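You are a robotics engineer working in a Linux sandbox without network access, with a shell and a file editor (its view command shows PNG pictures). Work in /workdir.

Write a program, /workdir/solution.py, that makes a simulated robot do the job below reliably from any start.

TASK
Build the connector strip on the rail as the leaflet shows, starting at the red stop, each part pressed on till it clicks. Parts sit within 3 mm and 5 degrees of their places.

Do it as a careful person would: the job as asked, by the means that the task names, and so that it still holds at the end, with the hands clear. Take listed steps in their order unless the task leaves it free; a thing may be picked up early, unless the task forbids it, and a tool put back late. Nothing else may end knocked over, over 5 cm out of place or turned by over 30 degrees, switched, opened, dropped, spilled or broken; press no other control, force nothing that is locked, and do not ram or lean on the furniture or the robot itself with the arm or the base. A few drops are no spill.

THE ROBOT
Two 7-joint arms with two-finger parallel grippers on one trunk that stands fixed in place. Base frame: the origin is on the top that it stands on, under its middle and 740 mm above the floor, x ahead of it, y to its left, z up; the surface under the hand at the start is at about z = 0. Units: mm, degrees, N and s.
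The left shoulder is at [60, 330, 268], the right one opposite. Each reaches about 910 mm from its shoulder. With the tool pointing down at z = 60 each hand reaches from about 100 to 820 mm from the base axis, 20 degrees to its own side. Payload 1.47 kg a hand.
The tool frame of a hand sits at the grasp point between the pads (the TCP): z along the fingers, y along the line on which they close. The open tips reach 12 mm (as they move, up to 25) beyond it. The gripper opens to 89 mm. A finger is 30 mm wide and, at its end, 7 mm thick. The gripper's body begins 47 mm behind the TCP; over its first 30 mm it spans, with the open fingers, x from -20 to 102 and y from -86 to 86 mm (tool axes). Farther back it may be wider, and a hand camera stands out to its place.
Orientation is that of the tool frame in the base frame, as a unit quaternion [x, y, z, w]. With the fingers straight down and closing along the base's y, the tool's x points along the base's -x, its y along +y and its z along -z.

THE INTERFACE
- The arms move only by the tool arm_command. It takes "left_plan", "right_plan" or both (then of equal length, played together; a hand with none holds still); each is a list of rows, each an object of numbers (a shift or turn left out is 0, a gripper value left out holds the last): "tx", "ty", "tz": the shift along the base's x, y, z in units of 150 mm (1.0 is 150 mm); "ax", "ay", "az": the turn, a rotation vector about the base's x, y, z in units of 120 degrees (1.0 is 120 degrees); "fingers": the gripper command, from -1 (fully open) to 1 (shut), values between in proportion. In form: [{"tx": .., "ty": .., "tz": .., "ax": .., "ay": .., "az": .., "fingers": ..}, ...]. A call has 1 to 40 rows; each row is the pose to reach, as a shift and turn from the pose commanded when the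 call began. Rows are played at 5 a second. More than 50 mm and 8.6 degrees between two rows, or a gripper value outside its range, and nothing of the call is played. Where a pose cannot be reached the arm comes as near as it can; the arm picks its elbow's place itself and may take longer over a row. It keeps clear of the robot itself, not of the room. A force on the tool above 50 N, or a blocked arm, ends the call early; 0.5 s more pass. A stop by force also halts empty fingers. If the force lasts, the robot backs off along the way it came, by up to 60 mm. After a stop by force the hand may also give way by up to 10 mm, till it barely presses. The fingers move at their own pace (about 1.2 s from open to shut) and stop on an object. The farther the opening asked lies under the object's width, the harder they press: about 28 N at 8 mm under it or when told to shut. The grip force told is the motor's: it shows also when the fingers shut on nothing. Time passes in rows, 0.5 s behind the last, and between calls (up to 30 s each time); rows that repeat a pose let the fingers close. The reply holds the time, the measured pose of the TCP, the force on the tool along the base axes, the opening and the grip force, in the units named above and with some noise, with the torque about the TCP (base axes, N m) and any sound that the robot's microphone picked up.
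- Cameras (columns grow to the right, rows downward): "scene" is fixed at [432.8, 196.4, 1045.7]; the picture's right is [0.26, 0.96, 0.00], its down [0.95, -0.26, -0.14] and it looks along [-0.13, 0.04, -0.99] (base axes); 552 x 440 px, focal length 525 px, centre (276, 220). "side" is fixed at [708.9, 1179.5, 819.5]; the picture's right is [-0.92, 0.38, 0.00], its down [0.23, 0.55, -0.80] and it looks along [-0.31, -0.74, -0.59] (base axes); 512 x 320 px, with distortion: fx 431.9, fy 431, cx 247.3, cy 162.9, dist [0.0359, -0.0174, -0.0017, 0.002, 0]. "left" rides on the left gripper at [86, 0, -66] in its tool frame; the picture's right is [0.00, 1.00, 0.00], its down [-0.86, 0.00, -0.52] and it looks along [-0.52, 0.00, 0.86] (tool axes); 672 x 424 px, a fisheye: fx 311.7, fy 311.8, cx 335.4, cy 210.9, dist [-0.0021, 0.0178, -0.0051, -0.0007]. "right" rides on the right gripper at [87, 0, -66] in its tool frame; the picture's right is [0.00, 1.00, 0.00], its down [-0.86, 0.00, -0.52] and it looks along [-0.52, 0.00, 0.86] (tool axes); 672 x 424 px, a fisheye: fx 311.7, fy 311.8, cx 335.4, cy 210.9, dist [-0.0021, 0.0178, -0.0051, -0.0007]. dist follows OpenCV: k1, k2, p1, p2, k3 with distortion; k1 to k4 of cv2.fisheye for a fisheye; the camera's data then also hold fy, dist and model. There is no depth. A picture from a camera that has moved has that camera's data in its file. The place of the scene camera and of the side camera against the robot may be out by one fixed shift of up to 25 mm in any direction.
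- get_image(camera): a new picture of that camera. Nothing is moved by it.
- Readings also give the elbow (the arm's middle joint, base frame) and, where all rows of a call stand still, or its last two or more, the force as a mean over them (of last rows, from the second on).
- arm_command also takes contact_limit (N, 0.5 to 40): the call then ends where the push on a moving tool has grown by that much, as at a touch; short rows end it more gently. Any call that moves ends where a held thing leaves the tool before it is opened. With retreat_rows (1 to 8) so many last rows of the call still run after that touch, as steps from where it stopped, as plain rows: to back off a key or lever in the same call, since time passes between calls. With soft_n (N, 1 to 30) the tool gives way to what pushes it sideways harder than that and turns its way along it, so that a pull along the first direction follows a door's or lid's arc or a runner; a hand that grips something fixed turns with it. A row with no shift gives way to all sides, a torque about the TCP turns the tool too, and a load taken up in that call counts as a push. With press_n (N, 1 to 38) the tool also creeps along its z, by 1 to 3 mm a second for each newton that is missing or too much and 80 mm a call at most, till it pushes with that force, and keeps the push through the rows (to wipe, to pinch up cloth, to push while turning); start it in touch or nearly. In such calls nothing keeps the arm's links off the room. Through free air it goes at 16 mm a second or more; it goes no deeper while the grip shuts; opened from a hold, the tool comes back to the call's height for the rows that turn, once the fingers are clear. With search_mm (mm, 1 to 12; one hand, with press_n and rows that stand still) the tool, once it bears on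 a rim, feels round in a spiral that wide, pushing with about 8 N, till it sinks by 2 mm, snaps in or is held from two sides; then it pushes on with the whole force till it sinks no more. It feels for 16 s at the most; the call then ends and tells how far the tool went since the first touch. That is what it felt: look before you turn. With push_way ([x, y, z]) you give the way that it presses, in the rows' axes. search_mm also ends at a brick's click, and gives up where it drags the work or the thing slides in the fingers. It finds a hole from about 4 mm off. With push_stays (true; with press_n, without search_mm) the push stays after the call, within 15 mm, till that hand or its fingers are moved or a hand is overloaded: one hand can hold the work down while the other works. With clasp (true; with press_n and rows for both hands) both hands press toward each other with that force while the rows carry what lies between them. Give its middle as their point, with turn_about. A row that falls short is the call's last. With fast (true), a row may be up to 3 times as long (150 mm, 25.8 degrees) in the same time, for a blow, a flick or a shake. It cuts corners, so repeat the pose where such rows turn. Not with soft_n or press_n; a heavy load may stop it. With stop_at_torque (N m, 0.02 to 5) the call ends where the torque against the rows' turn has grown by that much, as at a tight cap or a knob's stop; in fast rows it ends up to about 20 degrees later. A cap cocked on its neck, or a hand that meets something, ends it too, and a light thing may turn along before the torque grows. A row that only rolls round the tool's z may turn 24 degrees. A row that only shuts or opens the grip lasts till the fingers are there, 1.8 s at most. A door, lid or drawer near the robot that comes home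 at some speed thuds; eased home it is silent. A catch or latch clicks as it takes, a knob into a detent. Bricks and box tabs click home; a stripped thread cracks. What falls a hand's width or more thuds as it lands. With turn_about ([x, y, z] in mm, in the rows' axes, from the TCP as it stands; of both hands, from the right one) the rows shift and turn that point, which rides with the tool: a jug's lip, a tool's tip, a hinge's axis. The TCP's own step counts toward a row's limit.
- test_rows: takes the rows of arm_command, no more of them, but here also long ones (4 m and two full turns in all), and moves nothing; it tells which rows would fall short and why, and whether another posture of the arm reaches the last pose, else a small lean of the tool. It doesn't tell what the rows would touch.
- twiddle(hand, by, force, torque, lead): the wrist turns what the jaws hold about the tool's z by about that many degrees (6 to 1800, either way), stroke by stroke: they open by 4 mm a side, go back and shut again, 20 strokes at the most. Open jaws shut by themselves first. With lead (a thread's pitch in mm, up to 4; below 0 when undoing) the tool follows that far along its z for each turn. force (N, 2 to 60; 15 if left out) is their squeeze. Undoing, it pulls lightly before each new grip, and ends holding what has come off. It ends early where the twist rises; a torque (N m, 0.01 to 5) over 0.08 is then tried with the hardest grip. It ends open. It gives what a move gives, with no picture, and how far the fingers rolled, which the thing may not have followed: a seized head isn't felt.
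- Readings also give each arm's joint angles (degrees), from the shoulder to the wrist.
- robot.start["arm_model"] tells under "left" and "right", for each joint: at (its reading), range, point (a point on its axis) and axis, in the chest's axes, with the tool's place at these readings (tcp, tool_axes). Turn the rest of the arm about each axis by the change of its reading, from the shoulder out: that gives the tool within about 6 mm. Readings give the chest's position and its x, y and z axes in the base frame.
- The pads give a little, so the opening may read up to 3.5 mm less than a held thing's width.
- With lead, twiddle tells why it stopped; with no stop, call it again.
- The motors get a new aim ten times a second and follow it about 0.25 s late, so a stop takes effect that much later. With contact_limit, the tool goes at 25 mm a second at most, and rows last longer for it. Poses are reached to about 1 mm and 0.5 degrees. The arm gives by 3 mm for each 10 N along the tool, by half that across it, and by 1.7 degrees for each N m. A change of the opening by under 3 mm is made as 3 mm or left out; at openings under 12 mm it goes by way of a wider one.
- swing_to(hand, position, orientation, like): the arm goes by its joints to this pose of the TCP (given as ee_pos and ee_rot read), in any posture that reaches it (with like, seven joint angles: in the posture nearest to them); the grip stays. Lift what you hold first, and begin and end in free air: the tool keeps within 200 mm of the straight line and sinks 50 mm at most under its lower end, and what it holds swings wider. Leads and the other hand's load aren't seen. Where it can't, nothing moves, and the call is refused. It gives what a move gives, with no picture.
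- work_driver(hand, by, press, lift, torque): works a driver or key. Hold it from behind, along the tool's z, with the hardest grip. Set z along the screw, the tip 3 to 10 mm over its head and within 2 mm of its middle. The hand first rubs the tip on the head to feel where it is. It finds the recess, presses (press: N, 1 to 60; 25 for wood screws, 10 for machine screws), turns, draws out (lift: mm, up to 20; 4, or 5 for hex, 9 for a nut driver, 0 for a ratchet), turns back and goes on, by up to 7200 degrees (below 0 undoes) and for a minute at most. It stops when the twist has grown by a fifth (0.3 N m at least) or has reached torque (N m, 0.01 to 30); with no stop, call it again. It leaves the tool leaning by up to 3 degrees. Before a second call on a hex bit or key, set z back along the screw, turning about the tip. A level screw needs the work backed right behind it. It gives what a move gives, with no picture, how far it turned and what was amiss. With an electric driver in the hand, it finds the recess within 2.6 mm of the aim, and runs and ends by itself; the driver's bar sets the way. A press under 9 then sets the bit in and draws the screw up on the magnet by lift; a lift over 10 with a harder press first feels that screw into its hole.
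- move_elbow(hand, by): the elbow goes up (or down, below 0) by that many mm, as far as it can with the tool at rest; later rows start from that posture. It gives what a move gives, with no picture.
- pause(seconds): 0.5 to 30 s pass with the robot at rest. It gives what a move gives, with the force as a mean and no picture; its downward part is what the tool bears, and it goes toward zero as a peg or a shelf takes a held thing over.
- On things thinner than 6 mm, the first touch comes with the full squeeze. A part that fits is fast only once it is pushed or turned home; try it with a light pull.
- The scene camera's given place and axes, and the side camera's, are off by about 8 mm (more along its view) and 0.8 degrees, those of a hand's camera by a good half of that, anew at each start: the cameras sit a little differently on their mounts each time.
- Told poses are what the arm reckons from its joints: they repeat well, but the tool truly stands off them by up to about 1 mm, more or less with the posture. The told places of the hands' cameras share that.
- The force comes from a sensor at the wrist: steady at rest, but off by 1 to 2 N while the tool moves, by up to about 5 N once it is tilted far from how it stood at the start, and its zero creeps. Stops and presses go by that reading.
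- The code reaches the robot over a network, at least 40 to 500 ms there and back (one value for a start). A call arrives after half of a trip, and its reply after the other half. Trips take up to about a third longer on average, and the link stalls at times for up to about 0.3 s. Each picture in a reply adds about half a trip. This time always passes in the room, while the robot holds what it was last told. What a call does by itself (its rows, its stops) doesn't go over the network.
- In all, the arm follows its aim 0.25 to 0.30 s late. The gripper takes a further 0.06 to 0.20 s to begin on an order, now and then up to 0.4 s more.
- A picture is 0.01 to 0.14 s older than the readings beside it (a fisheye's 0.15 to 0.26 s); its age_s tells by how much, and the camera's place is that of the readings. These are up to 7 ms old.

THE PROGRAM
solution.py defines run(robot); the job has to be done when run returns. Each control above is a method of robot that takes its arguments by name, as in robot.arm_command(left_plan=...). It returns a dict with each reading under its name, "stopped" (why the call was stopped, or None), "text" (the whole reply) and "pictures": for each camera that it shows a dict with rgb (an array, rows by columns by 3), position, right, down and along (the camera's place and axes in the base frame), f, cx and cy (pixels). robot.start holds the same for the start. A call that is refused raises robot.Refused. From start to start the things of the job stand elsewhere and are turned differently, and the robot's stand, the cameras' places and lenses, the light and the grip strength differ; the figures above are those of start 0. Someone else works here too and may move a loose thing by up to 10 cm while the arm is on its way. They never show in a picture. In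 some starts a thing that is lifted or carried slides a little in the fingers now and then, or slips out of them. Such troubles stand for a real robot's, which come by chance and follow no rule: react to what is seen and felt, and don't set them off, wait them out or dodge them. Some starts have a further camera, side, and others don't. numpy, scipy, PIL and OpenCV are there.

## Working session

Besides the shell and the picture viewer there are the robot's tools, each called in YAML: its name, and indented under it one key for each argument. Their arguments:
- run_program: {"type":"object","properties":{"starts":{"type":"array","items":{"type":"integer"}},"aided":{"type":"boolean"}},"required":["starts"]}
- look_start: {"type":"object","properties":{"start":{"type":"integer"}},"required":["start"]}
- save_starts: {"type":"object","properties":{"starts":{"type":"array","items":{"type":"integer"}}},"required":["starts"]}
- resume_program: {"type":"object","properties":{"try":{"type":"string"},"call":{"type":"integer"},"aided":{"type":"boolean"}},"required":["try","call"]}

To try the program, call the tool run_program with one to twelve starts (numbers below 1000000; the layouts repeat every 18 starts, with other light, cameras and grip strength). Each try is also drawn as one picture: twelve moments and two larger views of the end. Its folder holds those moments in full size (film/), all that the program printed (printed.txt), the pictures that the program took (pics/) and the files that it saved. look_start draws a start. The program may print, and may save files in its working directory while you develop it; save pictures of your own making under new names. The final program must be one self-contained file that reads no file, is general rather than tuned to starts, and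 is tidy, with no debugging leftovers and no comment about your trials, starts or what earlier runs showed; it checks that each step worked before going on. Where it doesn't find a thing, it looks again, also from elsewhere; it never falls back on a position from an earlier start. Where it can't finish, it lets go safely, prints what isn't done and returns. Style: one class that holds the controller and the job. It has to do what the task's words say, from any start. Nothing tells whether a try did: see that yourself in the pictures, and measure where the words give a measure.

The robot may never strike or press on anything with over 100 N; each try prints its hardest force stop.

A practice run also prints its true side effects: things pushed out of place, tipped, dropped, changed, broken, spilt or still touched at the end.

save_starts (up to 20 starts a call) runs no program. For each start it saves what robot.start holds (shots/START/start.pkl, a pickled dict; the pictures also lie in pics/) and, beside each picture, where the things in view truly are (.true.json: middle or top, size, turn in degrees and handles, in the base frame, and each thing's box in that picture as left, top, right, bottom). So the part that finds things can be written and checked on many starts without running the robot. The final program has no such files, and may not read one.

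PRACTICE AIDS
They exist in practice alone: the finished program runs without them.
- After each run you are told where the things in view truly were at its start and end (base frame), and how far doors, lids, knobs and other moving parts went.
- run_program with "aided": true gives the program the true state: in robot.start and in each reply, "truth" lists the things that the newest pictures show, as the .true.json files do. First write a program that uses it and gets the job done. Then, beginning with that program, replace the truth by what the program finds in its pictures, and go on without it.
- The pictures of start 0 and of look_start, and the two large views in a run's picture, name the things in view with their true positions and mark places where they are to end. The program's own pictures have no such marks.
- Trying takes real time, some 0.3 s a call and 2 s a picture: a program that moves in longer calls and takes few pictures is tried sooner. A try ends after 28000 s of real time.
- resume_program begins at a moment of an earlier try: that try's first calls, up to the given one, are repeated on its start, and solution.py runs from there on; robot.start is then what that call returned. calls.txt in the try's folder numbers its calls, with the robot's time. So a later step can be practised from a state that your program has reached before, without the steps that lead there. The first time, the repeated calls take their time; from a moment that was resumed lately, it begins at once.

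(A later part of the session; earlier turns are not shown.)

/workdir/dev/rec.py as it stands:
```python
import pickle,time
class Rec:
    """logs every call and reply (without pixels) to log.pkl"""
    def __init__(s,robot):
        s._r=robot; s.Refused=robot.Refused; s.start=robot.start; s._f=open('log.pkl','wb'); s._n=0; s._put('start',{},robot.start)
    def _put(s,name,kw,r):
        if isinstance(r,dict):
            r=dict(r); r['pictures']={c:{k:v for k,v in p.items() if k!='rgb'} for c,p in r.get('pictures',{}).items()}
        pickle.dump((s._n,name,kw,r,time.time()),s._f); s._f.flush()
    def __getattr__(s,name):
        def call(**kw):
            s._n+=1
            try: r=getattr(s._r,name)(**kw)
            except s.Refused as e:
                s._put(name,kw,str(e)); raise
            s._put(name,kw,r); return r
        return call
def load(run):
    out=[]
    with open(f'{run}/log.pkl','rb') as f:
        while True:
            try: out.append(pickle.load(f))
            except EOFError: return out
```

```bash
cd /workdir; cat src/30_class.py
```

```text
Setback = RuntimeError  # a step went wrong; the job goes on from a new look


class StripBuilder:
    """The controller of both arms and the job."""

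    def __init__(self, robot):
        self.robot = robot
        self.now = robot.start
        chest = np.array(robot.start["chest position"], float)
        self.arms = {hand: make_arm(robot.start["arm_model"][hand], chest, side)
                     for hand, side in zip(HANDS, (-1, 1))}
        self.random = np.random.default_rng(0)
        self.mounts, self.rail_by_hand, self.parking = {}, {}, {}
        self.trails = {hand: [] for hand in HANDS}  # the rows of joints that each arm came by
        self.shunned = {hand: [] for hand in HANDS}  # and those that it could not take
        self.rail = self.leaflet = self.held = self.working = None
        self.holder = None  # in the rail's frame
        self.loose, self.good_places = [], []
        self.done = self.popped = 0  # steps, and parts that were heard to come off again
        self.surveyed = self.clicked = False

    # Readings

    def pose(self, hand):
        pose = shift(np.array(self.now[hand + "_ee_pos"], float))
        pose[:3, :3] = Rotation.from_quat(self.now[hand + "_ee_rot"]).as_matrix()
        return pose

    def joints(self, hand):
        return np.radians(self.now[hand + "_joint angles"])

    def opening(self, hand):
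        return self.now[hand + "_opening"]

    def force(self, hand):
        return np.array(self.now[hand + "_wrist_force"], float)

    # The room

    def trunk(self):
        """The mast between the arms and the column under each shoulder."""
        things = [solids([(0, 0, 0, 0, 0, 30), (0, 0, 0, 0, 30, 90)], radius=(52, 38)),
                  solids([(-105, 70, -28, 28, 80, 128)], radius=6),
                  solids([(0, 0, 0, 0, 0, 900)], shift(0, 0, 115) @ turn("y", -14.6), 30)]
        for arm in self.arms.values():
            things.append(solids([(0, 0, 0, 0, 0, 150), (0, 0, 0, 0, -10, 8), (-75, 0, 0, 0, 20, 50)],
                                 shift(*arm.shoulder[:2]), (56, 65, 28)))
        return np.vstack(things)

    def furniture(self):
        """What stands round the bench top, and the leaflet; room for it while it is not found."""
        if self.rail is None:
            return NOTHING
        return np.vstack([solids(SURROUNDINGS, self.rail),
                          solids([(-360, 330, 170, 470, 0, 275)], self.rail) if self.leaflet is None
                          else solids([LEAFLET], self.leaflet @ turn("x", -LEAFLET_LEAN))])

    def jigs(self):
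        """The rail on its plate, with the stop, and the holder."""
        return np.vstack([solids([PLATE, RAIL, STOP], self.rail), NOTHING if self.holder is None
                          else solids([HOLDER, HOLDER_LUGS], self.rail @ self.holder)])

    def slot(self, kind):
        """The pose of a part that stands in its slot of the holder."""
        along, _, _, yaw, height = SHAPES[kind].slot
        return self.rail @ self.holder @ shift(along, 0, height) @ turn("z", yaw)

    def seat(self, step):
        kind, along, height = STEPS[step]
        return self.rail @ shift(along, 0, height) @ turn("z", 0 if "bridge" in kind else -90)

    def strip(self, first=0, last=None):
        """The parts that are home, or those of some steps."""
        return np.vstack([NOTHING] + [solids(SHAPES[STEPS[step][0]].boxes[:2], self.seat(step))
                                      for step in range(first, self.done if last is None else last)])

    def others(self, part):
        """The loose parts but one."""
        return np.vstack([NOTHING] + [solids(SHAPES[other.kind].boxes, other.pose)
                                      for other in self.loose if other is not part])

    def arm_solids(self, hand, margin, joints=None):
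        joints = self.joints(hand) if joints is None else joints
        balls = self.arm_balls(hand, joints, self.opening(hand))[0]
        balls = balls[balls[:, 3] > 8]
        return solids(np.repeat(balls[:, :3], 2, axis=1), radius=balls[:, 3] + margin)

    def obstacles(self, hand, without=None, at_once=False):
        """Everything that this hand's arm has to keep off, now or once the other is parked."""
        top, other = 0 if self.surveyed else 66, HANDS[hand == "left"]
        things = [solids([(-3000, 3000, -3000, 3000, -500, top), (-600, 250, -300, 300, 820, 2000)]),
                  self.furniture(), self.trunk(),
                  self.arm_solids(other, 15, None if at_once else self.parking[other][0])]
        if self.rail is not None:
            things += [self.jigs(), self.strip()]
        return np.vstack(things + [self.others(without)])

    def hand_balls(self, opening, held=None):
        balls = [BODY_BALLS, finger_balls(opening)]
        if held is not None:
            points = carry(held.pose, corners(SHAPES[held.kind].boxes).reshape(-1, 3))
            balls.append(np.column_stack([points, np.full(len(points), 2.0)]))
        return np.vstack(balls)

    def arm_balls(self, hand, joints, opening, held=None):
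        """For each row of joints: the balls of the arm, then those of the hand."""
        arm, tool = self.arms[hand], self.hand_balls(opening, held)
        links = link_poses(arm, joints)
        riders = links[:, ARM_BALLS[:, 0].astype(int) - 1]
        centres = np.concatenate([
            np.einsum("nkab,kb->nka", riders[..., :3, :3], arm.balls) + riders[..., :3, 3],
            carry(links[:, 6] @ arm.tool, tool[:, :3])], 1)
        radii = np.broadcast_to(np.r_[ARM_BALLS[:, 4], tool[:, 3]], centres.shape[:2])
        return np.concatenate([centres, radii[..., None]], 2)

    def hand_room(self, poses, opening, things):
        """The least gap between the hand and the things, at each tool pose."""
        balls = self.hand_balls(opening)
        return (distance(carry(poses, balls[:, :3]), things) - balls[:, 3]).min(-1)

    def arm_room(self, hand, joints, opening, things, held=None, links_only=False):
        """The least gap of the arm to the things and to itself, for each row of joints."""
        balls = self.arm_balls(hand, joints, opening, held)
        count, body = len(ARM_BALLS), len(BODY_BALLS)
        moving = balls[:, 3:count if links_only else None]
        gaps = distance(moving[..., :3], things) - moving[..., 3]
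        gaps[:, :count - 3] -= 6

        def between(first, second):
            apart = np.linalg.norm(first[:, :, None, :3] - second[:, None, :, :3], axis=-1)
            return (apart - first[:, :, None, 3] - second[:, None, :, 3]).min((1, 2))

        front = balls[:, 15:][:, balls[0, 15:, 3] > 8]
        return np.minimum.reduce([gaps.min(1), between(balls[:, :8], front),
                                  between(balls[:, 8:17], balls[:, count + 2:count + body]) + 10])

    # Planning

    def is_shunned(self, hand, joints):
        """For each row of joints: whether the arm has lately failed to take one like it."""
        rows = np.reshape(self.shunned[hand][-12:], (-1, 1, 7))
        return (np.abs(rows - joints).max(2) < 0.12).any(0)

    def stations(self, hand, goals, away, opening, things, least=0.5):
        """The tool poses among the goals that this arm can come to in a straight line from
        the shift away: for each its index, its cost and the joints at the line's far end."""
        goals = np.array(goals).reshape(-1, 4, 4)
        away = np.broadcast_to(away, (len(goals), 3))
        index = np.arange(len(goals))
        for part in (0, 0.1, 0.25, 0.5, 1) if away.any() else (0,):
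            poses = goals[index].copy()
            poses[:, :3, 3] += away[index] * part
            index = index[self.hand_room(poses, opening, things) > least]
        if not len(index):
            return []
        first, which = postures(self.arms[hand], goals[index], (0, -35, 35, -70, 70))
        index, joints, room = index[which], first, np.full(len(first), 40.0)
        for part in (0, 0.5, 1) if away.any() else (0,):
            if not len(index):
                return []
            poses = goals[index].copy()
            poses[:, :3, 3] += away[index] * part
            joints, reached = solve_joints(self.arms[hand], poses, joints)
            room = np.minimum(room, self.arm_room(hand, joints, opening, things, links_only=True))
            keep = reached & within_limits(joints) & (room > 4)
            index, joints, first, room = index[keep], joints[keep], first[keep], room[keep]
        if not len(index):
            return []
        spare = np.minimum(np.minimum(first, joints) - JOINT_ROOM[:, 0],
                           JOINT_ROOM[:, 1] - np.maximum(first, joints)).min(1)
        sweep = np.abs(joints - first).max(1)
        costs = (0.5 * np.abs(first[:, 2]) + 0.4 * np.abs(first[:, 4]) + 4 * (first[:, 5] < 0) + 3 * sweep
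                 + 0.25 * np.abs(joints - self.joints(hand)).max(1) * (hand == self.working)
                 + 5 * np.maximum(0, 0.25 - spare) + (40 - room) / 20)
        found, usable = {}, (sweep < 0.6) & ~self.is_shunned(hand, joints)
        for row in np.argsort(costs):
            if usable[row] and index[row] not in found:
                found[index[row]] = Record(hand=hand, index=index[row], cost=costs[row],
                                           joints=joints[row], pose=goals[index[row]],
                                           away=away[index[row]])
        return list(found.values())

    def route(self, hand, goal):
        """Rows of joints that lead to the goal in straight, free lines; None if there are none."""
        arm, start, things = self.arms[hand], self.joints(hand), self.obstacles(hand, at_once=True)

        def room(joints):
            return self.arm_room(hand, joints, self.opening(hand), things, self.held)

        pair = np.array([start, goal])
        ends = room(pair)
        if ends[1] < 0:
            return None

        def free(first, last):
            steps = int(np.abs(last - first) @ JOINT_SWEEP) + 3
            path = np.linspace(first, last, steps)
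            needed = np.minimum.reduce([ends[0] - 2 + 40 * np.abs(path - start).max(1),
                                        ends[1] - 2 + 40 * np.abs(path - goal).max(1),
                                        np.full(steps, 18.0)])
            order = np.argsort(np.arange(steps) * 0.618 % 1)
            if self.is_shunned(hand, path[np.abs(path - start).max(1) > 0.2]).any():
                return False
            return all((room(path[rows]) > needed[rows]).all()
                       for rows in np.split(order, [10, 50]) if len(rows))

        def detours():
            yield []
            for rise in (50, 110, 200):
                lifted, reached = solve_joints(arm, shift(0, 0, rise) @ tool_poses(arm, pair), pair)
                lifted = np.where((reached & within_limits(lifted))[:, None], lifted, pair)
                yield from ([lifted.mean(0)], [lifted[0]], [lifted[1]], list(lifted))
            for lean, bend in TUCKS:
                tucked = [np.r_[row[0], np.radians([lean, 0, bend, 0, 180 - bend - lean]), row[6]]
                          for row in pair]
                yield from ([np.mean(tucked, 0)], tucked[:1], tucked[1:], tucked)

        for path in detours():
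            if all(free(a, b) for a, b in zip([start] + path, path + [goal])):
                return path + [goal]
        back = [start]
        for row in self.trails[hand][:-9:-1]:
            if not free(back[-1], row):
                break
            back.append(row)
        path = self.explore(back, goal, free, lambda rows: rows[
            (room(rows) > 22) & faces_forward(arm, rows) & (tool_poses(arm, rows)[:, 2, 3] < 650)])
        legs = []
        while path is not None and len(path) > 1:
            path = path[next(at for at in range(len(path) - 1, 0, -1)
                             if at == 1 or free(path[0], path[at])):]
            legs.append(path[0])
        return legs or None

    def explore(self, back, goal, free, clear):
        """Grows trees of free lines, from the way that the arm came and from the goal, till
        the two meet; the way along them."""
        trees = [[back[:count + 1] for count in range(len(back))], [[goal]]]
        for attempt in range(400):
            own, other = trees if attempt % 2 else trees[::-1]
            aim = self.random.uniform(*JOINT_ROOM.T) * (1, 0.5, 0.5, 1, 1, 1, 1)
            branch = min(own, key=lambda branch: np.abs(branch[-1] - aim) @ JOINT_SWEEP)
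            steps = branch[-1] + (aim - branch[-1]) * self.random.uniform(0, 0.7, (24, 7))
            step = next((row for row in clear(steps)[:3] if free(branch[-1], row)), None)
            if step is not None:
                own.append(branch + [step])
                for meeting in sorted(other, key=lambda branch: np.abs(branch[-1] - step) @ JOINT_SWEEP)[:2]:
                    if free(step, meeting[-1]):
                        way = own[-1] + meeting[::-1]
                        return way if attempt % 2 else way[::-1]
        return None

    # Motion

    def act(self, control, **arguments):
        """Calls a control that moves the robot; true if it ran to its end."""
        self.now = getattr(self.robot, control)(**arguments)
        heard = " ".join(line for line in self.now["text"].splitlines() if line.startswith("heard"))
        self.clicked |= "snap" in heard or "click" in heard
        self.popped += "pop" in heard
        if self.held is not None and self.opening(self.working) < self.held.width - 5:
            self.held = None
            raise Setback("the part slipped out of the fingers")
        return not self.now["stopped"] and "out of reach" not in self.now["text"]

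    def drive(self, hand, by, twist=np.zeros(3), step=25.0, opening=None, rest=0, **options):
        """Shifts and turns the tool's aim in a straight line."""
        count = int(np.clip(np.ceil(max(np.linalg.norm(by) / step, np.linalg.norm(twist) / 6)),
                            1, 40 - rest))
        rows = []
        for part in np.minimum(1, np.arange(1, count + rest + 1) / count):
            values = np.r_[by / 150, twist / 120] * part
            rows.append(dict(zip(("tx", "ty", "tz", "ax", "ay", "az"), values.tolist())))
            if opening is not None:
                rows[-1]["fingers"] = float(np.clip(1 - 2 * opening / FULL_OPENING, -1, 1))
        return self.act("arm_command", **{hand + "_plan": rows}, **options)

    def move(self, hand, goal, step=25.0, **options):
        """Takes the tool in a straight line to a pose."""
        return self.drive(hand, *difference(self.pose(hand), goal), step, **options)

    def settle(self, hand, goal, within=0.35):
        """Corrects the tool's pose till it reads right."""
        for gain in (1, 0.8, 0.7, 0.6):
            by, twist = difference(self.pose(hand), goal)
            if np.linalg.norm(by * (1, 1, 0.4)) < within and np.linalg.norm(twist) < 1.5 * within:
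                break
            self.drive(hand, gain * by, gain * twist, 10, rest=1)

    def set_fingers(self, hand, opening):
        self.drive(hand, np.zeros(3), opening=opening, rest=1)

    def swing(self, hand, goal):
        """Goes by the joints, by halves where the tool would stray from its line or the robot
        refuses; false if it refuses even a short way, or takes another posture."""
        arm, start = self.arms[hand], self.joints(hand)
        poses = tool_poses(arm, np.linspace(start, goal, 9))
        line, sweep = poses[:, :3, 3], np.abs(goal - start).max()
        if (sweep < 2.3 and line[:, 2].min() > line[[0, -1], 2].min() - 30
                and np.linalg.norm(line - np.linspace(line[0], line[-1], 9), axis=1).max() < 110):
            try:
                arrived = self.act("swing_to", hand=hand, position=line[-1].tolist(),
                                   orientation=Rotation.from_matrix(poses[-1, :3, :3]).as_quat().tolist(),
                                   like=np.degrees(goal).tolist())
            except self.robot.Refused:
                if sweep < 0.45:
                    self.shunned[hand].append(goal)
                    return False
            else:
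                self.trails[hand].append(start)
                planned, actual = self.arm_balls(hand, [goal, self.joints(hand)], 0)
                if arrived and np.linalg.norm(planned - actual, axis=1).max() < 30:
                    return True
                self.shunned[hand].append(goal)
                if not arrived:
                    raise Setback("the arm was stopped on its way")
                return False
        return self.swing(hand, (start + goal) / 2) and self.swing(hand, goal)

    def travel(self, hand, goal):
        """Takes the arm to a row of joints round everything; false if it finds no way."""
        for _ in range(3):
            path = self.route(hand, goal)
            if path is None:
                break
            if all(self.swing(hand, joints) for joints in path):
                return True
        self.shunned[hand].append(goal)
        return False

    def choose_parking(self):
        """Ranks the postures in which each arm is least in the way of the other, among those
        that it can swing to freely from over the rail."""
        headings = np.arange(-150, 151, 15)
        rows = np.radians([[(heading, lean, 0, bend, 0, 180 - bend - lean, 0) for heading in headings]
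                           for lean, bend in TUCKS])
        things, rows = np.vstack([self.furniture(), self.trunk()]), rows.reshape(-1, 7)
        for hand, other in zip(HANDS, HANDS[::-1]):
            room = self.arm_room(hand, rows, FULL_OPENING, things)
            balls = self.arm_balls(hand, rows, FULL_OPENING)[:, 3:len(ARM_BALLS) + 1, :3]
            spots = [self.arms[other].shoulder, *carry(self.rail, [(0, 80, 250), (0, 0, 450)])]
            gaps = [np.linalg.norm(balls - spot, axis=2).min(1) for spot in spots]
            x, y, _ = carry(np.linalg.inv(self.rail), balls[:, -1]).T
            trespass = (y > BENCH[2] - 100) * np.maximum(0, np.abs(x) - BENCH[1] + 40)
            passage, home = room.reshape(len(TUCKS), -1).max(0), gaps[1][:len(headings)].argmin()
            passage = [passage[min(at, home):max(at, home) + 1].min() for at in range(len(headings))]
            costs = (10 * np.maximum(0, 66 - room) + 30 * np.maximum(0, 45 - np.tile(passage, len(TUCKS)))
                     + 3 * trespass - sum(gaps))
            self.parking[hand] = rows[np.argsort(costs)[:12]]

    def park(self, hand):
        """Takes the arm out of the way; a posture that there is no way to is struck off."""
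        while np.abs(self.parking[hand][0] - self.joints(hand)).max() > 0.15:
            if self.travel(hand, self.parking[hand][0]):
                return
            if len(self.parking[hand]) == 1:
                raise Setback(f"the {hand} arm cannot get out of the way")
            self.parking[hand] = self.parking[hand][1:]

    def use(self, hand):
        """Makes this hand the working one; the other gets out of its way."""
        if self.working != hand:
            self.park(HANDS[hand == "left"])
            self.working = hand
        if hand not in self.mounts:
            self.calibrate(hand)
        self.rail = self.rail_by_hand[hand]
```

```bash
cd /workdir; cat src/35_look.py
```

```text
    # Looking

    def picture(self, camera, picture=None):
        """A new view, or one of a given picture, in which the robot and the leaflet are hidden."""
        picture = picture or self.robot.get_image(camera=camera)["pictures"][camera]
        view = make_view(picture, self.mounts.get(camera, np.eye(4)))
        things = [self.trunk()] + [self.arm_solids(hand, 4) for hand in HANDS if hand != camera]
        if camera in HANDS:
            opening, tool = self.opening(camera), self.pose(camera)
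            half, tip = opening / 2, tip_reach(opening)
            finger = np.array([(-16.5, 16.5, half - 1, half + 10, tip - 22, tip + 1.5),
                               (-17, 17, half - 1, half + 22, tip - 50, tip - 18),
                               (-22, 22, half - 3, half + 45, -110, tip - 48)])
            things += [solids(finger, tool), solids(finger, tool @ turn("z", 180)),
                       solids([(-30, 30, -65, 65, -140, -47)], tool)]
            things.append(self.arm_solids(camera, 4)[:12])
        if self.leaflet is not None:
            things.append(self.furniture()[-1:])
        if self.holder is not None:
            discount(view, solids([HOLDER], self.rail @ self.holder), (-1, 0, 1), 0.035, "mat")
            discount(view, solids([PLATE], self.rail), (0, 1, 0), 0.55, "black")
        view.screens = np.vstack(things)
        hide(view, view.screens)
        return view

    def viewpoints(self, hand, target, ranges, slants):
        """Stations from which this hand's camera has a spot in the clear part of its picture."""
        lens = frame((0, 1, 0), (-0.518, 0, 0.855), (86, 0, -66)) @ turn("x", 10)
        goals = [shift(target) @ turn("z", heading) @ turn("x", 180 - slant) @ turn("z", roll)
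                 @ shift(0, 0, -reach) @ np.linalg.inv(lens)
                 for reach in ranges for slant in slants
                 for heading in range(0, 360, 60 if slant else 360) for roll in range(0, 360, 45)]
        things = self.obstacles(hand)
        screens = np.vstack([self.trunk(), self.furniture()])
        found = self.stations(hand, goals, np.zeros(3), self.opening(hand), things, 22)
        for station in found:
            station.eye = (station.pose @ lens)[:3, 3]
        return [station for station in found
                if not blocked(station.eye, target + UP * 10, screens, 12)]

    def visit(self, stations):
        """Goes to the cheapest of the stations that there is a way to, and returns it."""
        for station in sorted(stations, key=lambda station: station.cost)[:6]:
            if self.travel(station.hand, station.joints):
                return station
        return None

    def sight(self, hand):
        """A view through the hand's camera once it has come to rest."""
        self.act("pause", seconds=0.5)
        return self.picture(hand)

    def look_at(self, hand, target, ranges, slants=(0, 25)):
        """A view of a spot through this hand's camera; None if the arm cannot get there."""
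        return self.visit(self.viewpoints(hand, target, ranges, slants)) and self.sight(hand)

    def views_around(self, hand, target, ranges, slants):
        """Views of a spot, each as unlike the ones before as is convenient."""
        stations, visited = self.viewpoints(hand, target, ranges, slants), []
        costs = [station.cost for station in stations]
        while True:
            for station, cost in zip(stations, costs):
                novelty = min([np.linalg.norm(station.eye - other.eye) / 50 + np.linalg.norm(
                    difference(station.pose, other.pose)[1]) / 30 for other in visited], default=0)
                station.cost = 0.6 * cost - novelty + 0.3 * np.abs(station.joints - self.joints(hand)).max()
            visited.append(self.visit(stations))
            if visited[-1] is None:
                return
            yield self.sight(hand)

    def first_views(self):
        """Views from the start, then from both hands raised and turned this way and that."""
        pictures = self.robot.start["pictures"]
        views = {camera: self.picture(camera, picture) for camera, picture in pictures.items()}
        for hand in HANDS:
            rise = shift(0, 0, max(0, 370 - self.pose(hand)[2, 3]))
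            self.move(hand, rise @ self.pose(hand), 45, opening=FULL_OPENING)
        yield from sorted(views.items())
        for hand in HANDS:
            home = self.pose(hand)
            away = -np.sign(self.joints(hand)[6]) * self.arms[hand].axes[6, 2]
            for roll in (0, 70, 140):
                self.move(hand, home @ turn("z", roll * away) @ turn("y", 35), 45, rest=2)
                yield hand, self.picture(hand)
            self.move(hand, home @ turn("z", 140 * away), 45)
            yield "scene", self.picture("scene")

    def find_rail(self):
        """Finds the rail and the leaflet roughly."""
        looks, hand_views = looks_of_fixtures(), []
        for camera, view in self.first_views():
            hand_views += [view] * (camera in HANDS)
            if self.rail is None:
                rail, mark = locate([view], looks["rail"], shift(350), (400, 600, 180), self.random)
                self.rail = rail if mark > 0.66 else None
            if self.rail is not None and len(hand_views) > 1:
                leaflet, mark = locate(hand_views, looks["leaflet"], self.rail @ shift(0, 260),
                                       (300, 160, 40), self.random)
                if mark > 0.7:
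                    self.leaflet = leaflet
                    return self.choose_parking()
        raise Setback("the rail or the leaflet was not found")

    def find_holder(self, hand):
        """Finds the holder from above, then its slots from close by."""
        for spot in ((150, 60, 0), (-150, 60, 0), (0, -100, 0)):
            view = self.look_at(hand, carry(self.rail, spot), (340,))
            if view is None:
                continue
            hide(view, self.jigs(), ("pale", "black"), 3)
            holder, mark = locate([view], looks_of_fixtures()["holder"], self.rail @ shift(spot),
                                  (300, 250, 90), self.random)
            if mark < 0.6:
                continue
            for slants in ((0,), (20,), (35,)):
                close = self.look_at(hand, holder[:3, 3], (200,), slants)
                pose = close and find_slots(close, holder)
                if pose is not None:
                    self.holder = np.linalg.inv(self.rail) @ pose
                    return [view, close]
        raise Setback("the holder was not found")

    def calibrate(self, hand):
        """Finds how this hand's camera sits on its mount, and the rail's exact place as this
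        arm reckons it, from the plate's four screws seen from several sides."""
        self.set_fingers(hand, FULL_OPENING)
        view = self.look_at(hand, self.rail[:3, 3], (330,))
        if view is None:
            raise Setback(f"the {hand} hand cannot look at the rail")
        if not self.rail_by_hand:
            self.rail, _ = locate([view], looks_of_fixtures()["rail"], self.rail, (60, 60, 10), self.random)
        views = [view]
        for view in itertools.islice(self.views_around(hand, self.rail[:3, 3], (190, 240), (0, 18, 36)), 10):
            views.append(view)
            if len(views) >= 5:
                mount, rail, count, miss = adjust_mount(views, self.pose(hand), self.rail, self.random)
                if count >= 18 and miss < 1.2:
                    self.mounts[hand], self.rail_by_hand[hand] = mount, rail
                    return
        raise Setback(f"the {hand} hand's camera could not be checked on the rail's screws")

    def wanted(self):
        """The kinds of the parts that are not home yet and whose place is not known."""
        kinds = [step[0] for step in STEPS[self.done:]]
        for part in self.loose + [self.held] * (self.held is not None):
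            if part.kind in kinds:
                kinds.remove(part.kind)
        return kinds

    def mask_surroundings(self, view):
        """Hides what could be taken for a loose part: fixtures, the strip, what is off the bench."""
        left, right, front, back = BENCH
        holder, (x0, x1, y0, y1, _, top) = self.rail @ self.holder, HOLDER
        screws = np.repeat(PLATE_SCREWS, 2, axis=1) + (-4, 4, -4, 4, -3, 0)
        hide(view, solids([RAIL, SCALE, *screws], self.rail), ("pale",), 2)
        hide(view, solids([PLATE, RAIL], self.rail), ("black",), 2)
        slots = [(along - length / 2, along + length / 2, -width / 2, width / 2, top - 1, top)
                 for along, length, width, *_ in (form.slot for form in SHAPES.values() if form.slot)]
        hide(view, solids([HOLDER, HOLDER_LUGS], holder), ("pale", "black"), 2.5,
             solids([(x0 + 3, x1 - 3, y0 + 3, y1 - 3, top, top + 0.1)], holder))
        hide(view, solids(slots, holder), ("black",), 2)
        hide(view, np.vstack([solids([STOP], self.rail), self.strip()]), margin=2)
        hide(view, solids([(-9e4, left + 25, -9e4, 9e4, -9, 1), (right - 25, 9e4, -9e4, 9e4, -9, 1),
                           (-9e4, 9e4, -9e4, front + 15, -9, 1), (-9e4, 9e4, back - 25, 9e4, -9, 1)],
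                          self.rail))
        if self.held is not None:
            held = solids(SHAPES[self.held.kind].boxes, self.tips(self.working), 5)
            view.screens = np.vstack([view.screens, held])
            hide(view, held)

    def agreement(self, view, kind, pose):
        """How much of a part at this pose would show, and how much of that has its colours."""
        pixels = project(view, carry(pose, corners(SHAPES[kind].boxes).reshape(-1, 3)))
        if not in_picture(view, pixels).all():
            return 0.0, 0.0
        eye, (rows, columns) = view.pose[:3, 3], np.nonzero(silhouette(view, kind, pose))
        points = eye + rays(view, np.column_stack([columns, rows])) * (np.linalg.norm(pose[:3, 3] - eye) - 25)
        labels = view.labels[rows, columns]
        shown = labels[(labels != HIDDEN) & ~blocked(eye, points, np.vstack([view.screens, self.strip()]))]
        return len(shown) / max(len(labels), 1), np.isin(shown, own_colours(kind)).sum() / max(len(shown), 1)

    def notice(self, view, measured=None):
        """Brings the list of loose parts up to date with what this view shows; returns what
        may be a part but lies in no usual way."""
        self.mask_surroundings(view)
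        eye, explained = view.pose[:3, 3], np.zeros(view.labels.shape, np.uint8)
        for part in list(self.loose):
            shown, agrees = self.agreement(view, part.kind, part.pose)
            reach = np.linalg.norm(middle_of(part) - eye)
            plain = (part is not measured and reach < min(520, 2.2 * eye[2]) and middle_of(part)[2] < 36
                     and (part.pose[2, 2] < 0.99 or part.kind != "marker tag")
                     and not blocked(eye, middle_of(part), self.others(part), 8))
            if plain and shown > 0.6 and agrees < 0.4:
                self.forget(part)
            elif not plain or shown < 0.85 or agrees > 0.7 and reach > 0.6 * part.reach:
                explained |= silhouette(view, part.kind, part.pose)
        explained = cv2.dilate(explained, np.ones((5, 5), np.uint8)) > 0
        kinds, suspects = {step[0] for step in STEPS[self.done:]}, []
        for colour in sorted({SHAPES[kind].colour for kind in kinds}):
            same = sorted(kind for kind in kinds if SHAPES[kind].colour == colour)
            own = (view.labels == COLOURS.index(colour)) & ~explained
            own = cv2.morphologyEx(own.astype(np.uint8), cv2.MORPH_OPEN, np.ones((3, 3), np.uint8))
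            count, blobs, sizes, centres = cv2.connectedComponentsWithStats(own)
            for number in range(1, count):
                spot = on_level(view, centres[number], 10)
                reach = np.linalg.norm(spot - eye)
                area = sizes[number, cv2.CC_STAT_AREA] * (reach / view.focal[0]) ** 2
                if not 120 < area < 7000 or reach > 560 or eye[2] < 0.5 * reach:
                    continue
                blob = blobs == number
                blob |= (cv2.dilate(blob.astype(np.uint8), np.ones((3, 3), np.uint8),
                                    iterations=int(13 * view.focal[0] / reach)) > 0
                         ) & np.isin(view.labels, own_colours(same[0])[1:]) & ~explained
                part = match_blob(window_on(view, blob, 25), same)
                if part is None:
                    continue
                part = loose_part(part.kind, part.pose, part.mark, reach)
                if part.mark > 0.68 and self.agreement(view, part.kind, part.pose)[0] > 0.6:
                    self.record(part)
                else:
                    suspects.append(part)
        return suspects

    def record(self, part):
        """Adds a part to the list, in place of what was thought to lie there."""
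        self.loose = [other for other in self.loose
                      if np.linalg.norm(middle_of(other) - middle_of(part))
                      > (24 if SHAPES[other.kind].colour == SHAPES[part.kind].colour else 10)] + [part]
        same = [other for other in self.loose if other.kind == part.kind]
        if len(same) > [step[0] for step in STEPS[self.done:]].count(part.kind):
            self.forget(max(same, key=lambda other: other.reach / 1000 - other.mark
                            - 0.15 * (other is part)))

    def forget(self, part):
        self.loose = [other for other in self.loose if other is not part]

    def look_over(self, target, ranges, slants):
        """A view of a spot through the camera of a hand that gets there, or None."""
        for hand in sorted(HANDS, key=lambda hand: hand != self.working):
            if self.viewpoints(hand, target, ranges, slants):
                self.use(hand)
                view = self.look_at(hand, target, ranges, slants)
                if view is not None:
                    return view
        return None

    def survey(self, near, suspects=()):
        """Looks over the bench, from a spot outward, till every part is accounted for."""
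        cells = carry(self.rail, patch(-500, 500, -260, 400, 0, 55))
        cells = cells[distance(cells + UP * 10, np.vstack([self.furniture(), self.trunk()])) > 12]
        suspects, followed = list(suspects), []
        for ranges, slants in (((340,), (0, 22)), ((230,), (20, 40))):
            unseen = np.ones(len(cells), bool)
            while self.wanted() and unseen.any():
                cell = (np.linalg.norm(cells - near, axis=1) + 1e6 * ~unseen).argmin()
                gaps = np.linalg.norm(cells - cells[cell], axis=1)
                crowd = unseen & (gaps < 170)
                view = self.look_over(cells[crowd].mean(0) if crowd.sum() > 3 else cells[cell], ranges, slants)
                unseen &= gaps > 60
                if view is not None:
                    suspects = self.notice(view) + suspects
                    around = cells[:, None] + rim(0, 0, 0, 0, 8, 30, 1)
                    clear = in_picture(view, project(view, around)).all(1)
                    clear &= ~blocked(view.pose[:3, 3], around, view.screens).any(1)
                    unseen &= ~(clear & (np.linalg.norm(cells - view.pose[:3, 3], axis=1) < 1.35 * ranges[0]))
                self.surveyed |= not unseen.any()
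                if self.surveyed:
                    self.follow_up(suspects, followed, near)
        self.surveyed = True

    def follow_up(self, suspects, followed, near):
        """Inspects those of the suspects that could be a missing part, the nearest first."""
        for suspect in sorted(suspects, key=lambda part: np.linalg.norm(middle_of(part) - near) - 200 * part.mark):
            colour, spot = SHAPES[suspect.kind].colour, middle_of(suspect)
            kinds = sorted({kind for kind in self.wanted() if SHAPES[kind].colour == colour})
            known = [middle_of(part) for part in self.loose if SHAPES[part.kind].colour == colour]
            if kinds and all(np.linalg.norm(spot - other) > 30 for other in followed + known):
                followed.append(spot)
                self.inspect(suspect, kinds)

    def screened(self, view, part):
        """The view, told what else may stand in front of a part."""
        screens = np.vstack([view.screens, self.jigs(), self.strip(), self.others(part)])
        return Record(**{**vars(view), "screens": screens})

    def is_unsure(self, part):
        """Whether a part was seen poorly, or is so near something else that it may rest on it."""
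        things = np.vstack([self.jigs(), self.strip(), self.trunk(), self.furniture(), self.others(part)])
        return not part.inspected and (
            part.mark < 0.76 or distance(carry(part.pose, EDGES[part.kind][0]), things).min() < 3)

    def windows_on(self, views, part):
        """For each view: the pixels of a part's colours round it that no other part explains."""
        spot, pixels = middle_of(part), np.moveaxis(np.indices(views[0].labels.shape)[::-1], 0, -1)
        alike = [other for other in self.loose if other is not part
                 and set(own_colours(other.kind)) & set(own_colours(part.kind))]
        for view in views:
            self.mask_surroundings(view)
            for other in alike:
                view.labels[cv2.dilate(silhouette(view, other.kind, other.pose).astype(np.uint8), None) > 0] = HIDDEN
        for radius in (62, 48):
            windows = []
            for view in views:
                near = np.linalg.norm(np.cross(rays(view, pixels), spot - view.pose[:3, 3]), axis=-1) < radius
                blob = (near & np.isin(view.labels, own_colours(part.kind))).astype(np.uint8)
                blob = cv2.morphologyEx(blob, cv2.MORPH_OPEN, np.ones((3, 3), np.uint8)) > 0
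                if blob.sum() > 80:
                    windows.append(window_on(self.screened(view, part), blob, 70))
            if len(windows) < 2:
                return []
            spot = meeting_point(windows)
        return windows

    def nests(self):
        """The kinds and poses of parts that have dropped into the next seat or into their slots."""
        return [(STEPS[self.done][0], shift(1.5 * UP) @ self.seat(self.done))] + [
            (kind, self.slot(kind)) for kind, _, _ in STEPS[self.done:] if SHAPES[kind].slot]

    def inspect(self, part, kinds):
        """Measures a part, or what may be one of these kinds, from several sides; puts what
        is found on the list in its place."""
        part.inspected, sight = True, (middle_of(part), (165, 210), (0, 20, 40))
        counts = {hand: len(self.viewpoints(hand, *sight)) for hand in HANDS}
        hand = max(HANDS, key=lambda hand: min(counts[hand], 25) + 8 * (hand == self.working))
        if counts[hand] < 2:
            return
        self.use(hand)
        views = list(itertools.islice(self.views_around(hand, *sight), 4))
        if len(views) < 2:
            return
        self.forget(part)
        for kind, nest in self.nests():
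            if kind in kinds and np.linalg.norm(nest[:2, 3] - sight[0][:2]) < 35:
                pose, support = fit_resting([self.screened(view, part) for view in views], kind, nest)
                if support > 0.55 and np.abs(difference(nest, pose)).max() < 3:
                    return self.record(loose_part(kind, pose, support))
        windows = self.windows_on(views, part)
        found = windows and match_windows(windows, kinds, [part] * (part.kind in kinds), self.random)
        if found and found.mark > 0.55:
            self.record(loose_part(found.kind, come_to_rest(found.kind, found.pose), found.mark))
```

```bash
cd /workdir; cat src/40_grasp.py; cat dev/dbg.py dev/ev.sh
```

```text
    # Choosing grips and places

    def holds(self, hand, poses, grips, without, spare=0.0, slanting=False):
        """Stations for every grip on a part at every pose, each marked with both. The hand
        comes from straight above or, slanting, along its fingers."""
        things, found = self.obstacles(hand, without), []
        for width in {grip.width for grip in grips} if poses else ():
            pairs = [(pose, grip) for pose in poses for grip in grips if grip.width == width]
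            goals = np.array([shift(UP * spare) @ pose @ grip.tool for pose, grip in pairs])
            away = (0.3 * UP - 0.75 * goals[:, :3, 2] if slanting else UP) * HOVER
            for station in self.stations(hand, goals, away, width + GAPE, things):
                station.place, station.grip = pairs[station.index]
                station.spare = spare
                station.cost += station.grip.cost + 0.5 * slanting
                found.append(station)
        return found

    def picks(self, part, grips):
        """All the ways in which a hand can take a part where it is."""
        found = []
        for hand, slanting in itertools.product(HANDS, (False, True)):
            left = [grip for grip in grips if not any(p.hand == hand and p.grip is grip for p in found)]
            found += self.holds(hand, [part.pose, part.pose @ turn("z", 180)], left, None, 0.0, slanting)
        return found

    def free_places(self, part, rest, near, count):
        """Poses for a part that rests in a given way at clear spots of the bench: those that
        have served before, then new ones, mostly near a given spot."""
        known = [place for way, place in self.good_places if way == round(rest[2, 2])][-8:]
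        spots = near + self.random.normal(0, 190, (count * 15, 3))
        places = known + [shift(x, y) @ turn("z", self.random.uniform(0, 360)) for x, y, _ in spots]
        spots = np.array(places)[:, :3, 3]
        left, right, front, back = BENCH
        local = carry(np.linalg.inv(self.rail), spots)[:, :2]
        clear = ((local > (left + 130, front + 100)) & (local < (right - 130, back))).all(1)
        things = self.obstacles(self.working, part)[2:]
        clear &= np.minimum(distance(spots + UP * 5, things), distance(spots + UP * 90, things)) > 58
        return [Record(level=place, pose=place @ rest) for place, free in zip(places, clear) if free][:count]

    def remember(self, target):
        """Notes the places on a target's way to the seat, to be tried first next time."""
        while target.then is not None:
            if target.level is not None and all(target.level is not place for _, place in self.good_places):
                self.good_places.append((round(target.pose[2, 2]), target.level))
            target = target.then

    def hand_cost(self, hand, before):
        return 1.5 * (hand != before) + 1.5 * (hand not in self.mounts)

    def transfers(self, part, picks, targets, spare):
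        """For each pick the best put with its hand and grip at one of the targets, cheapest
        first. A target is a pose with the cost of the rest of the way and the hand for it."""
        found = []
        for hand in HANDS:
            own = sorted((pick for pick in picks if pick.hand == hand), key=lambda pick: pick.cost)
            grips = [grip for grip in {id(pick.grip): pick.grip for pick in own}.values()
                     if any((target.pose @ grip.tool)[2, 2] < -0.2 for target in targets)][:14]
            puts = self.holds(hand, [target.pose for target in targets], grips, part, spare)
            for put in puts:
                put.target = next(target for target in targets if target.pose is put.place)
                put.cost += put.target.cost + self.hand_cost(put.target.hand or hand, hand)
            for pick in own:
                options = [Record(pick=pick, put=put, cost=pick.cost + put.cost
                                  + 0.5 * np.abs(pick.joints - put.joints).max()
                                  + np.linalg.norm(pick.pose[:3, 3] - put.pose[:3, 3]) / 350)
                           for put in puts if put.grip is pick.grip]
                found += sorted(options, key=lambda option: option.cost)[:1]
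        return sorted(found, key=lambda option: option.cost)

    def plan(self, part, step):
        """The ways to bring a part nearer to its seat, best first: straight there if it stands,
        else stood up on the bench or in the holder, else laid where that can be done."""
        kind, twin = part.kind, turn("z", 180)
        upright, handling = seating_grips(kind), handling_grips(kind)
        standing = [grip for grip in handling if grip.stands]
        seat = self.seat(step)
        near = (2 * seat[:3, 3] + part.pose[:3, 3]) / 3
        picks = self.picks(part, upright + handling)

        def from_here(targets, spare, grips):
            usable = [pick for pick in picks if any(pick.grip is grip for grip in grips)]
            options = self.transfers(part, usable, targets, spare)
            return sorted(options, key=lambda option: option.cost
                          + self.hand_cost(option.pick.hand, self.working))

        def by_way_of(places, grips, targets, spare):
            """Those of the places from which a target can be reached, as targets themselves."""
            poses = [place.pose for place in places]
            onward = [pick for hand in HANDS for pick in self.holds(hand, poses, grips, part)]
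            useful = []
            for option in self.transfers(part, onward, targets, spare):
                place = next(place for place in places if place.pose is option.pick.place)
                if not hasattr(place, "then"):
                    place.cost, place.hand, place.then = option.cost, option.pick.hand, option.put.target
                    useful.append(place)
            return useful[:20]

        home = [Record(pose=seat, cost=0.0, hand=None, then=None)]
        options = from_here(home, 0.0, upright) if step == self.done else []
        spare = SHORT_OF_SLOT if SHAPES[kind].slot else 0.0
        for count in (25, 70, 200) if picks else ():
            if options:
                break
            places = ([Record(level=None, pose=self.slot(kind))] if spare
                      else self.free_places(part, np.eye(4), near, count))
            stands = by_way_of(places, upright, home, 0.0)
            stands += [Record(**{**vars(stand), "pose": stand.pose @ twin}) for stand in stands]
            options = from_here(stands, spare, handling + upright)
            if not options and stands:
                places = self.free_places(part, resting_poses(kind)[0], near, 2 * count)
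                options = from_here(by_way_of(places, standing, stands, spare), 0.0, handling)
        return options
"""development wrapper: logs calls, prints a trace, and draws what was found"""
import sys,time,pickle; sys.path[:0]=['/workdir','/workdir/dev']
import main; from main import *
from rec import Rec
np.set_printoptions(precision=2,suppress=True,linewidth=190)
import builtins
_out=[]
def print(*a,**k):
    if not _out: _out.append(open('trace.txt','w'))
    builtins.print(*a,file=_out[0],flush=True)
def P(T):
    return '%s rv%s'%(np.round(T[:3,3],1),np.round(Rotation.from_matrix(T[:3,:3]).as_rotvec(degrees=True),1))
def extra(r):
    return [l for l in r['text'].split('\n') if not l.startswith(('left_','right_','chest','time_s','stops so far','left joints','right joints'))]
class Dbg(StripBuilder):
    def __init__(s,robot): super().__init__(Rec(robot)); s.t0=time.time(); s.base=0
    def say(s,*a): print('[%d t%.0f r%.0f]'%(s.robot._n+s.base,s.now['time_s'],time.time()-s.t0),*a)
    def act(s,control,**kw):
        try: return super().act(control,**kw)
        finally:
            e=[l[:110] for l in extra(s.now) if 'changed by as much' not in l]
            if e: s.say(control,e)
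    def picture(s,camera,picture=None):
        CALL[0]=s.robot._n+s.base
        if picture is None:
            r=s.robot.get_image(camera=camera); picture=r['pictures'][camera]; TRUTH[:]=r.get('truth') or []
        return super().picture(camera,picture)
    def st(s,h,tag=''):
        Ri=np.linalg.inv(s.rail); p=Ri@s.pose(h)@(s.held.pose if s.held else np.eye(4))
        s.say(tag,'at',p[:3,3].round(1),'F',(Ri[:3,:3]@s.force(h)).round(1),'T',(Ri[:3,:3]@np.array(s.now[h+'_torque'])).round(2))
    def drive(s,h,*a,**k):
        r=super().drive(h,*a,**k); f=sys._getframe(1).f_code.co_name
        if f in s.TRACE: s.st(h,'   '+f)
        return r
    TRACE=('press','enter_rail','enter_slot')
    def carry_out(s,part,options):
        s.dump(options=options)
        if options:
            o=options[0]; t=o.put.target; tl=lambda G:np.degrees(np.arccos(np.clip(-G[2,2],-1,1)))
            s.say('STEP',s.done,part.kind,'seat' if t.then is None else 'stand' if t.then.then is None else 'lay',o.pick.hand,'%.0f>%.0f'%(tl(o.pick.pose),tl(o.put.pose)),middle_of(part).round(),o.put.place[:3,3].round())
        return super().carry_out(part,options)
    def inspect(s,part,kinds):
        s.dump(part=part,kinds=kinds); s.say('NOTE inspect',part.kind,middle_of(part).round(),'mark %.2f'%part.mark); super().inspect(part,kinds)
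    def rescue(s,part):
        s.dump(part=part); s.say('NOTE rescue',part.kind,middle_of(part).round(),'up',part.pose[2,:3].round(2)); return super().rescue(part)
    def press_on_top(s,step):
        r=super().press_on_top(step); s.say('NOTE press_on_top',step,r); return r
    def calibrate(s,h):
        super().calibrate(h)
        V=[Record(**{k:(x.astype(np.uint8) if k=='rgb' else x) for k,x in vars(v).items() if k not in('shares','screens')}) for v in LASTCAL[0]]
        if SAVECAL: pickle.dump(dict(views=V,mount=s.mounts[h],rail=s.rail_by_hand[h],tool=s.pose(h),opening=s.opening(h)),open('cal_%s.pkl'%h,'wb'))
        s.say(len(V),'calibrated',h,P(s.mounts[h]),'rail',P(s.rail_by_hand[h]))
    def forget(s,p):
        f=sys._getframe(1).f_code.co_name
        if f not in('pick','inspect'): s.say('   forget',f,p.kind,middle_of(p).round())
        super().forget(p)
    def record(s,p):
        old=[q for q in s.loose if q.kind==p.kind and np.linalg.norm(middle_of(q)-middle_of(p))<4]
        if s.surveyed and not old: s.say('   record',p.kind,middle_of(p).round(),'mark %.2f reach %.0f'%(p.mark,p.reach))
        super().record(p)
    def measure_held(s,h,v):
        a=s.held.pose; r=super().measure_held(h,v)
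        if r: s.say('   SLID',P(s.held.pose@np.linalg.inv(a)))
        return r
    def report(s,e):
        s.say('SETBACK',e); s.dump(); s.nset=getattr(s,'nset',0)+1
        s.last=getattr(s,'last',[])+[(s.done,str(e))]
        if s.nset>=s.LIMIT or s.last[-3:]==s.last[-1:]*3 and 'slipped' not in str(e): raise KeyboardInterrupt
    LIMIT=30
    def doubts(s):
        r=super().doubts(); s.say('NOTE doubts',r); return r
    def go(s):
        try: s.build()
        except (Exception,KeyboardInterrupt):
            import traceback; print(traceback.format_exc()[-1500:]); s.dump()
        s.say('END',s.done); builtins.print('END',s.done,'setbacks',getattr(s,'nset',0))
    def show(s):
        for p in s.loose: s.say('  ',p.kind,middle_of(p).round(1),'u',p.pose[:3,2].round(2),'mark %.2f reach %.0f'%(p.mark,p.reach))
    def dump(s,name=None,**more):
        name='state_%03d'%(s.robot._n+s.base); pass
        pickle.dump({**{k:v for k,v in s.__dict__.items() if k not in('robot','now','base','t0')},**more},open(name+'.pkl','wb'))
_adj=main.adjust_mount
def adj(*a):
    r=_adj(*a); LASTCAL[:]=[a[0],a[1]]; return r
LASTCAL=[]
main.adjust_mount=adj
_loc=main.locate
def loc(v,g,a,sp,r):
    o=_loc(v,g,a,sp,r)
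    if sp[0]>25: print('   locate',sp,P(o[0]),'%.2f'%o[1])
    return o
main.locate=loc
_fit=main.fit
SAVECAL=0; FITLOG=[]; VERB=0; TRUTH=[]
def fit_(views,kind,pose,freedom,axes=np.eye(4),reach=6.0):
    o=_fit(views,kind,pose,freedom,axes,reach)
    if sys._getframe(1).f_code.co_name not in('match_blob','match_windows') and sys._getframe(2).f_code.co_name!='measure_held':
        v=views[0]; im=cv2.resize(np.clip(v.rgb,0,255).astype(np.uint8)[:,:,::-1],None,fx=3,fy=3,interpolation=cv2.INTER_CUBIC)
        for T,c in((pose,(0,255,255)),(o[0],(255,0,255))):
            px=project(v,carry(T,outline(v,kind,T)[0]))
            for p in px: cv2.circle(im,tuple(np.rint(p*3+1).astype(int).tolist()),1,c,-1)
        c=(project(v,carry(o[0],(0,0,SHAPES[kind].height/2)))*3).astype(int); r=300
        im=cv2.copyMakeBorder(im,r,r,r,r,0); c=np.clip(c,0,np.array(im.shape[1::-1])-2*r)
        n=len(FITLOG); FITLOG.append(0); cv2.imwrite('fit%03d.jpg'%n,im[c[1]:c[1]+2*r,c[0]:c[0]+2*r])
        d=np.linalg.inv(pose)@o[0]; mid=np.array([0,0,SHAPES[kind].height/2])
        err=''
        if TRUTH:
            m=carry(o[0],mid); t=min(TRUTH,key=lambda t:np.linalg.norm(np.array(t['centre'])-m)); err='err %s was %s'%((o[0][:3,:3].T@(m-t['centre'])).round(1),(o[0][:3,:3].T@(carry(pose,mid)-t['centre'])).round(1))
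        if (kind[0]=='t' or sys._getframe(1).f_code.co_name[0]!='<') and (o[1]<0.7 or np.linalg.norm(carry(d,mid)-mid)>1.5 or VERB or err): print('   fit%03d'%n,err,sys._getframe(1).f_code.co_name,kind,'d',(carry(d,mid)-mid).round(1),'rv',Rotation.from_matrix(d[:3,:3]).as_rotvec(degrees=True).round(1),'sup %.2f'%o[1])
    return o
main.fit=fit_
_mw=main.match_windows
def mw(W,kinds,g,r):
    o=_mw(W,kinds,g,r); err=''; m=middle_of(o); ims=[]
    if TRUTH: err='err %s'%(m-min(TRUTH,key=lambda t:np.linalg.norm(np.array(t['centre'])-m))['centre']).round(1)
    for w in W:
        v=w.view; im=np.clip(v.rgb,0,255).astype(np.uint8)[:,:,::-1]; im=cv2.resize(im,None,fx=2,fy=2)
        for p in project(v,carry(o.pose,outline(v,o.kind,o.pose)[0])): cv2.circle(im,tuple(np.rint(p*2).astype(int).tolist()),1,(255,0,255),-1)
        c=np.clip((project(v,m)*2).astype(int),0,np.array(im.shape[1::-1])); im=cv2.copyMakeBorder(im,150,150,150,150,0); ims.append(im[c[1]:c[1]+300,c[0]:c[0]+300])
    n=len(FITLOG); FITLOG.append(0); cv2.imwrite('fit%03d.jpg'%n,np.hstack(ims))
    print('[%d] inspected fit%03d'%(CALL[0],n),o.kind,m.round(1),'up',o.pose[2,:3].round(2),'mark %.2f'%o.mark,err); return o
main.match_windows=mw; CALL=[0]
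def restore(b,f,call):
    d=pickle.load(open(f,'rb')); d.pop('t0',0); b.__dict__.update(d); b.base=call

class Chaos(Dbg):
    """practice only: opens the fingers on purpose now and then, to exercise the recovery"""
    CHANCE=0.25; MOST=9
    def drop(s,h,where,weight=1):
        rng=s.__dict__.setdefault('rng',np.random.default_rng(int(abs(s.robot.start['left_ee_pos'][0])*10)))
        if s.held is None or getattr(s,'drops',0)>=s.MOST*(s.done+2)/14 or rng.uniform()>s.CHANCE*weight: return
        s.drops=getattr(s,'drops',0)+1; s.say('NOTE drop',where,s.held.kind,s.tips(h)[:3,3].round())
        w,s.held=s.held.width,None; s.set_fingers(h,w+14); raise Setback('slipped on purpose')
    def deliver(s,st):
        r=super().deliver(st); near=distance(st.place[:3,3],s.jigs())<10
        s.drop(st.hand,'over the place',1.2 if near else 0.1); return r
    def pick(s,part,st):
        r=super().pick(part,st)
        if r and distance(middle_of(part),s.jigs())<45:
            s.drop(st.hand,'after the lift',2.5 if part.kind=='partition plate' else 1)
        return r
#!/bin/bash
# events of a run: dev/ev.sh 024_start37 [from to]
f=/workdir/runs/$1/trace.txt; [ -f $f ] || f=/workdir/runs/$1/printed.txt
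grep -E "STEP|SETBACK|SLID|forget|record|pop|stopped|inspected|Error|END|NOTE" $f | awk -v a=${2:-0} -v b=${3:-99999} '{n=substr($1,2)+0; if(n>=a&&n<=b)print}' | sed -E "s/ t[0-9]+ r[0-9]+\]/]/; s/; the commanded.*//; s/\(the readings.*//; s/ +/ /g; s/ terminal//; s/\. / /g; s/\.\]/]/g" | cut -c1-130
```

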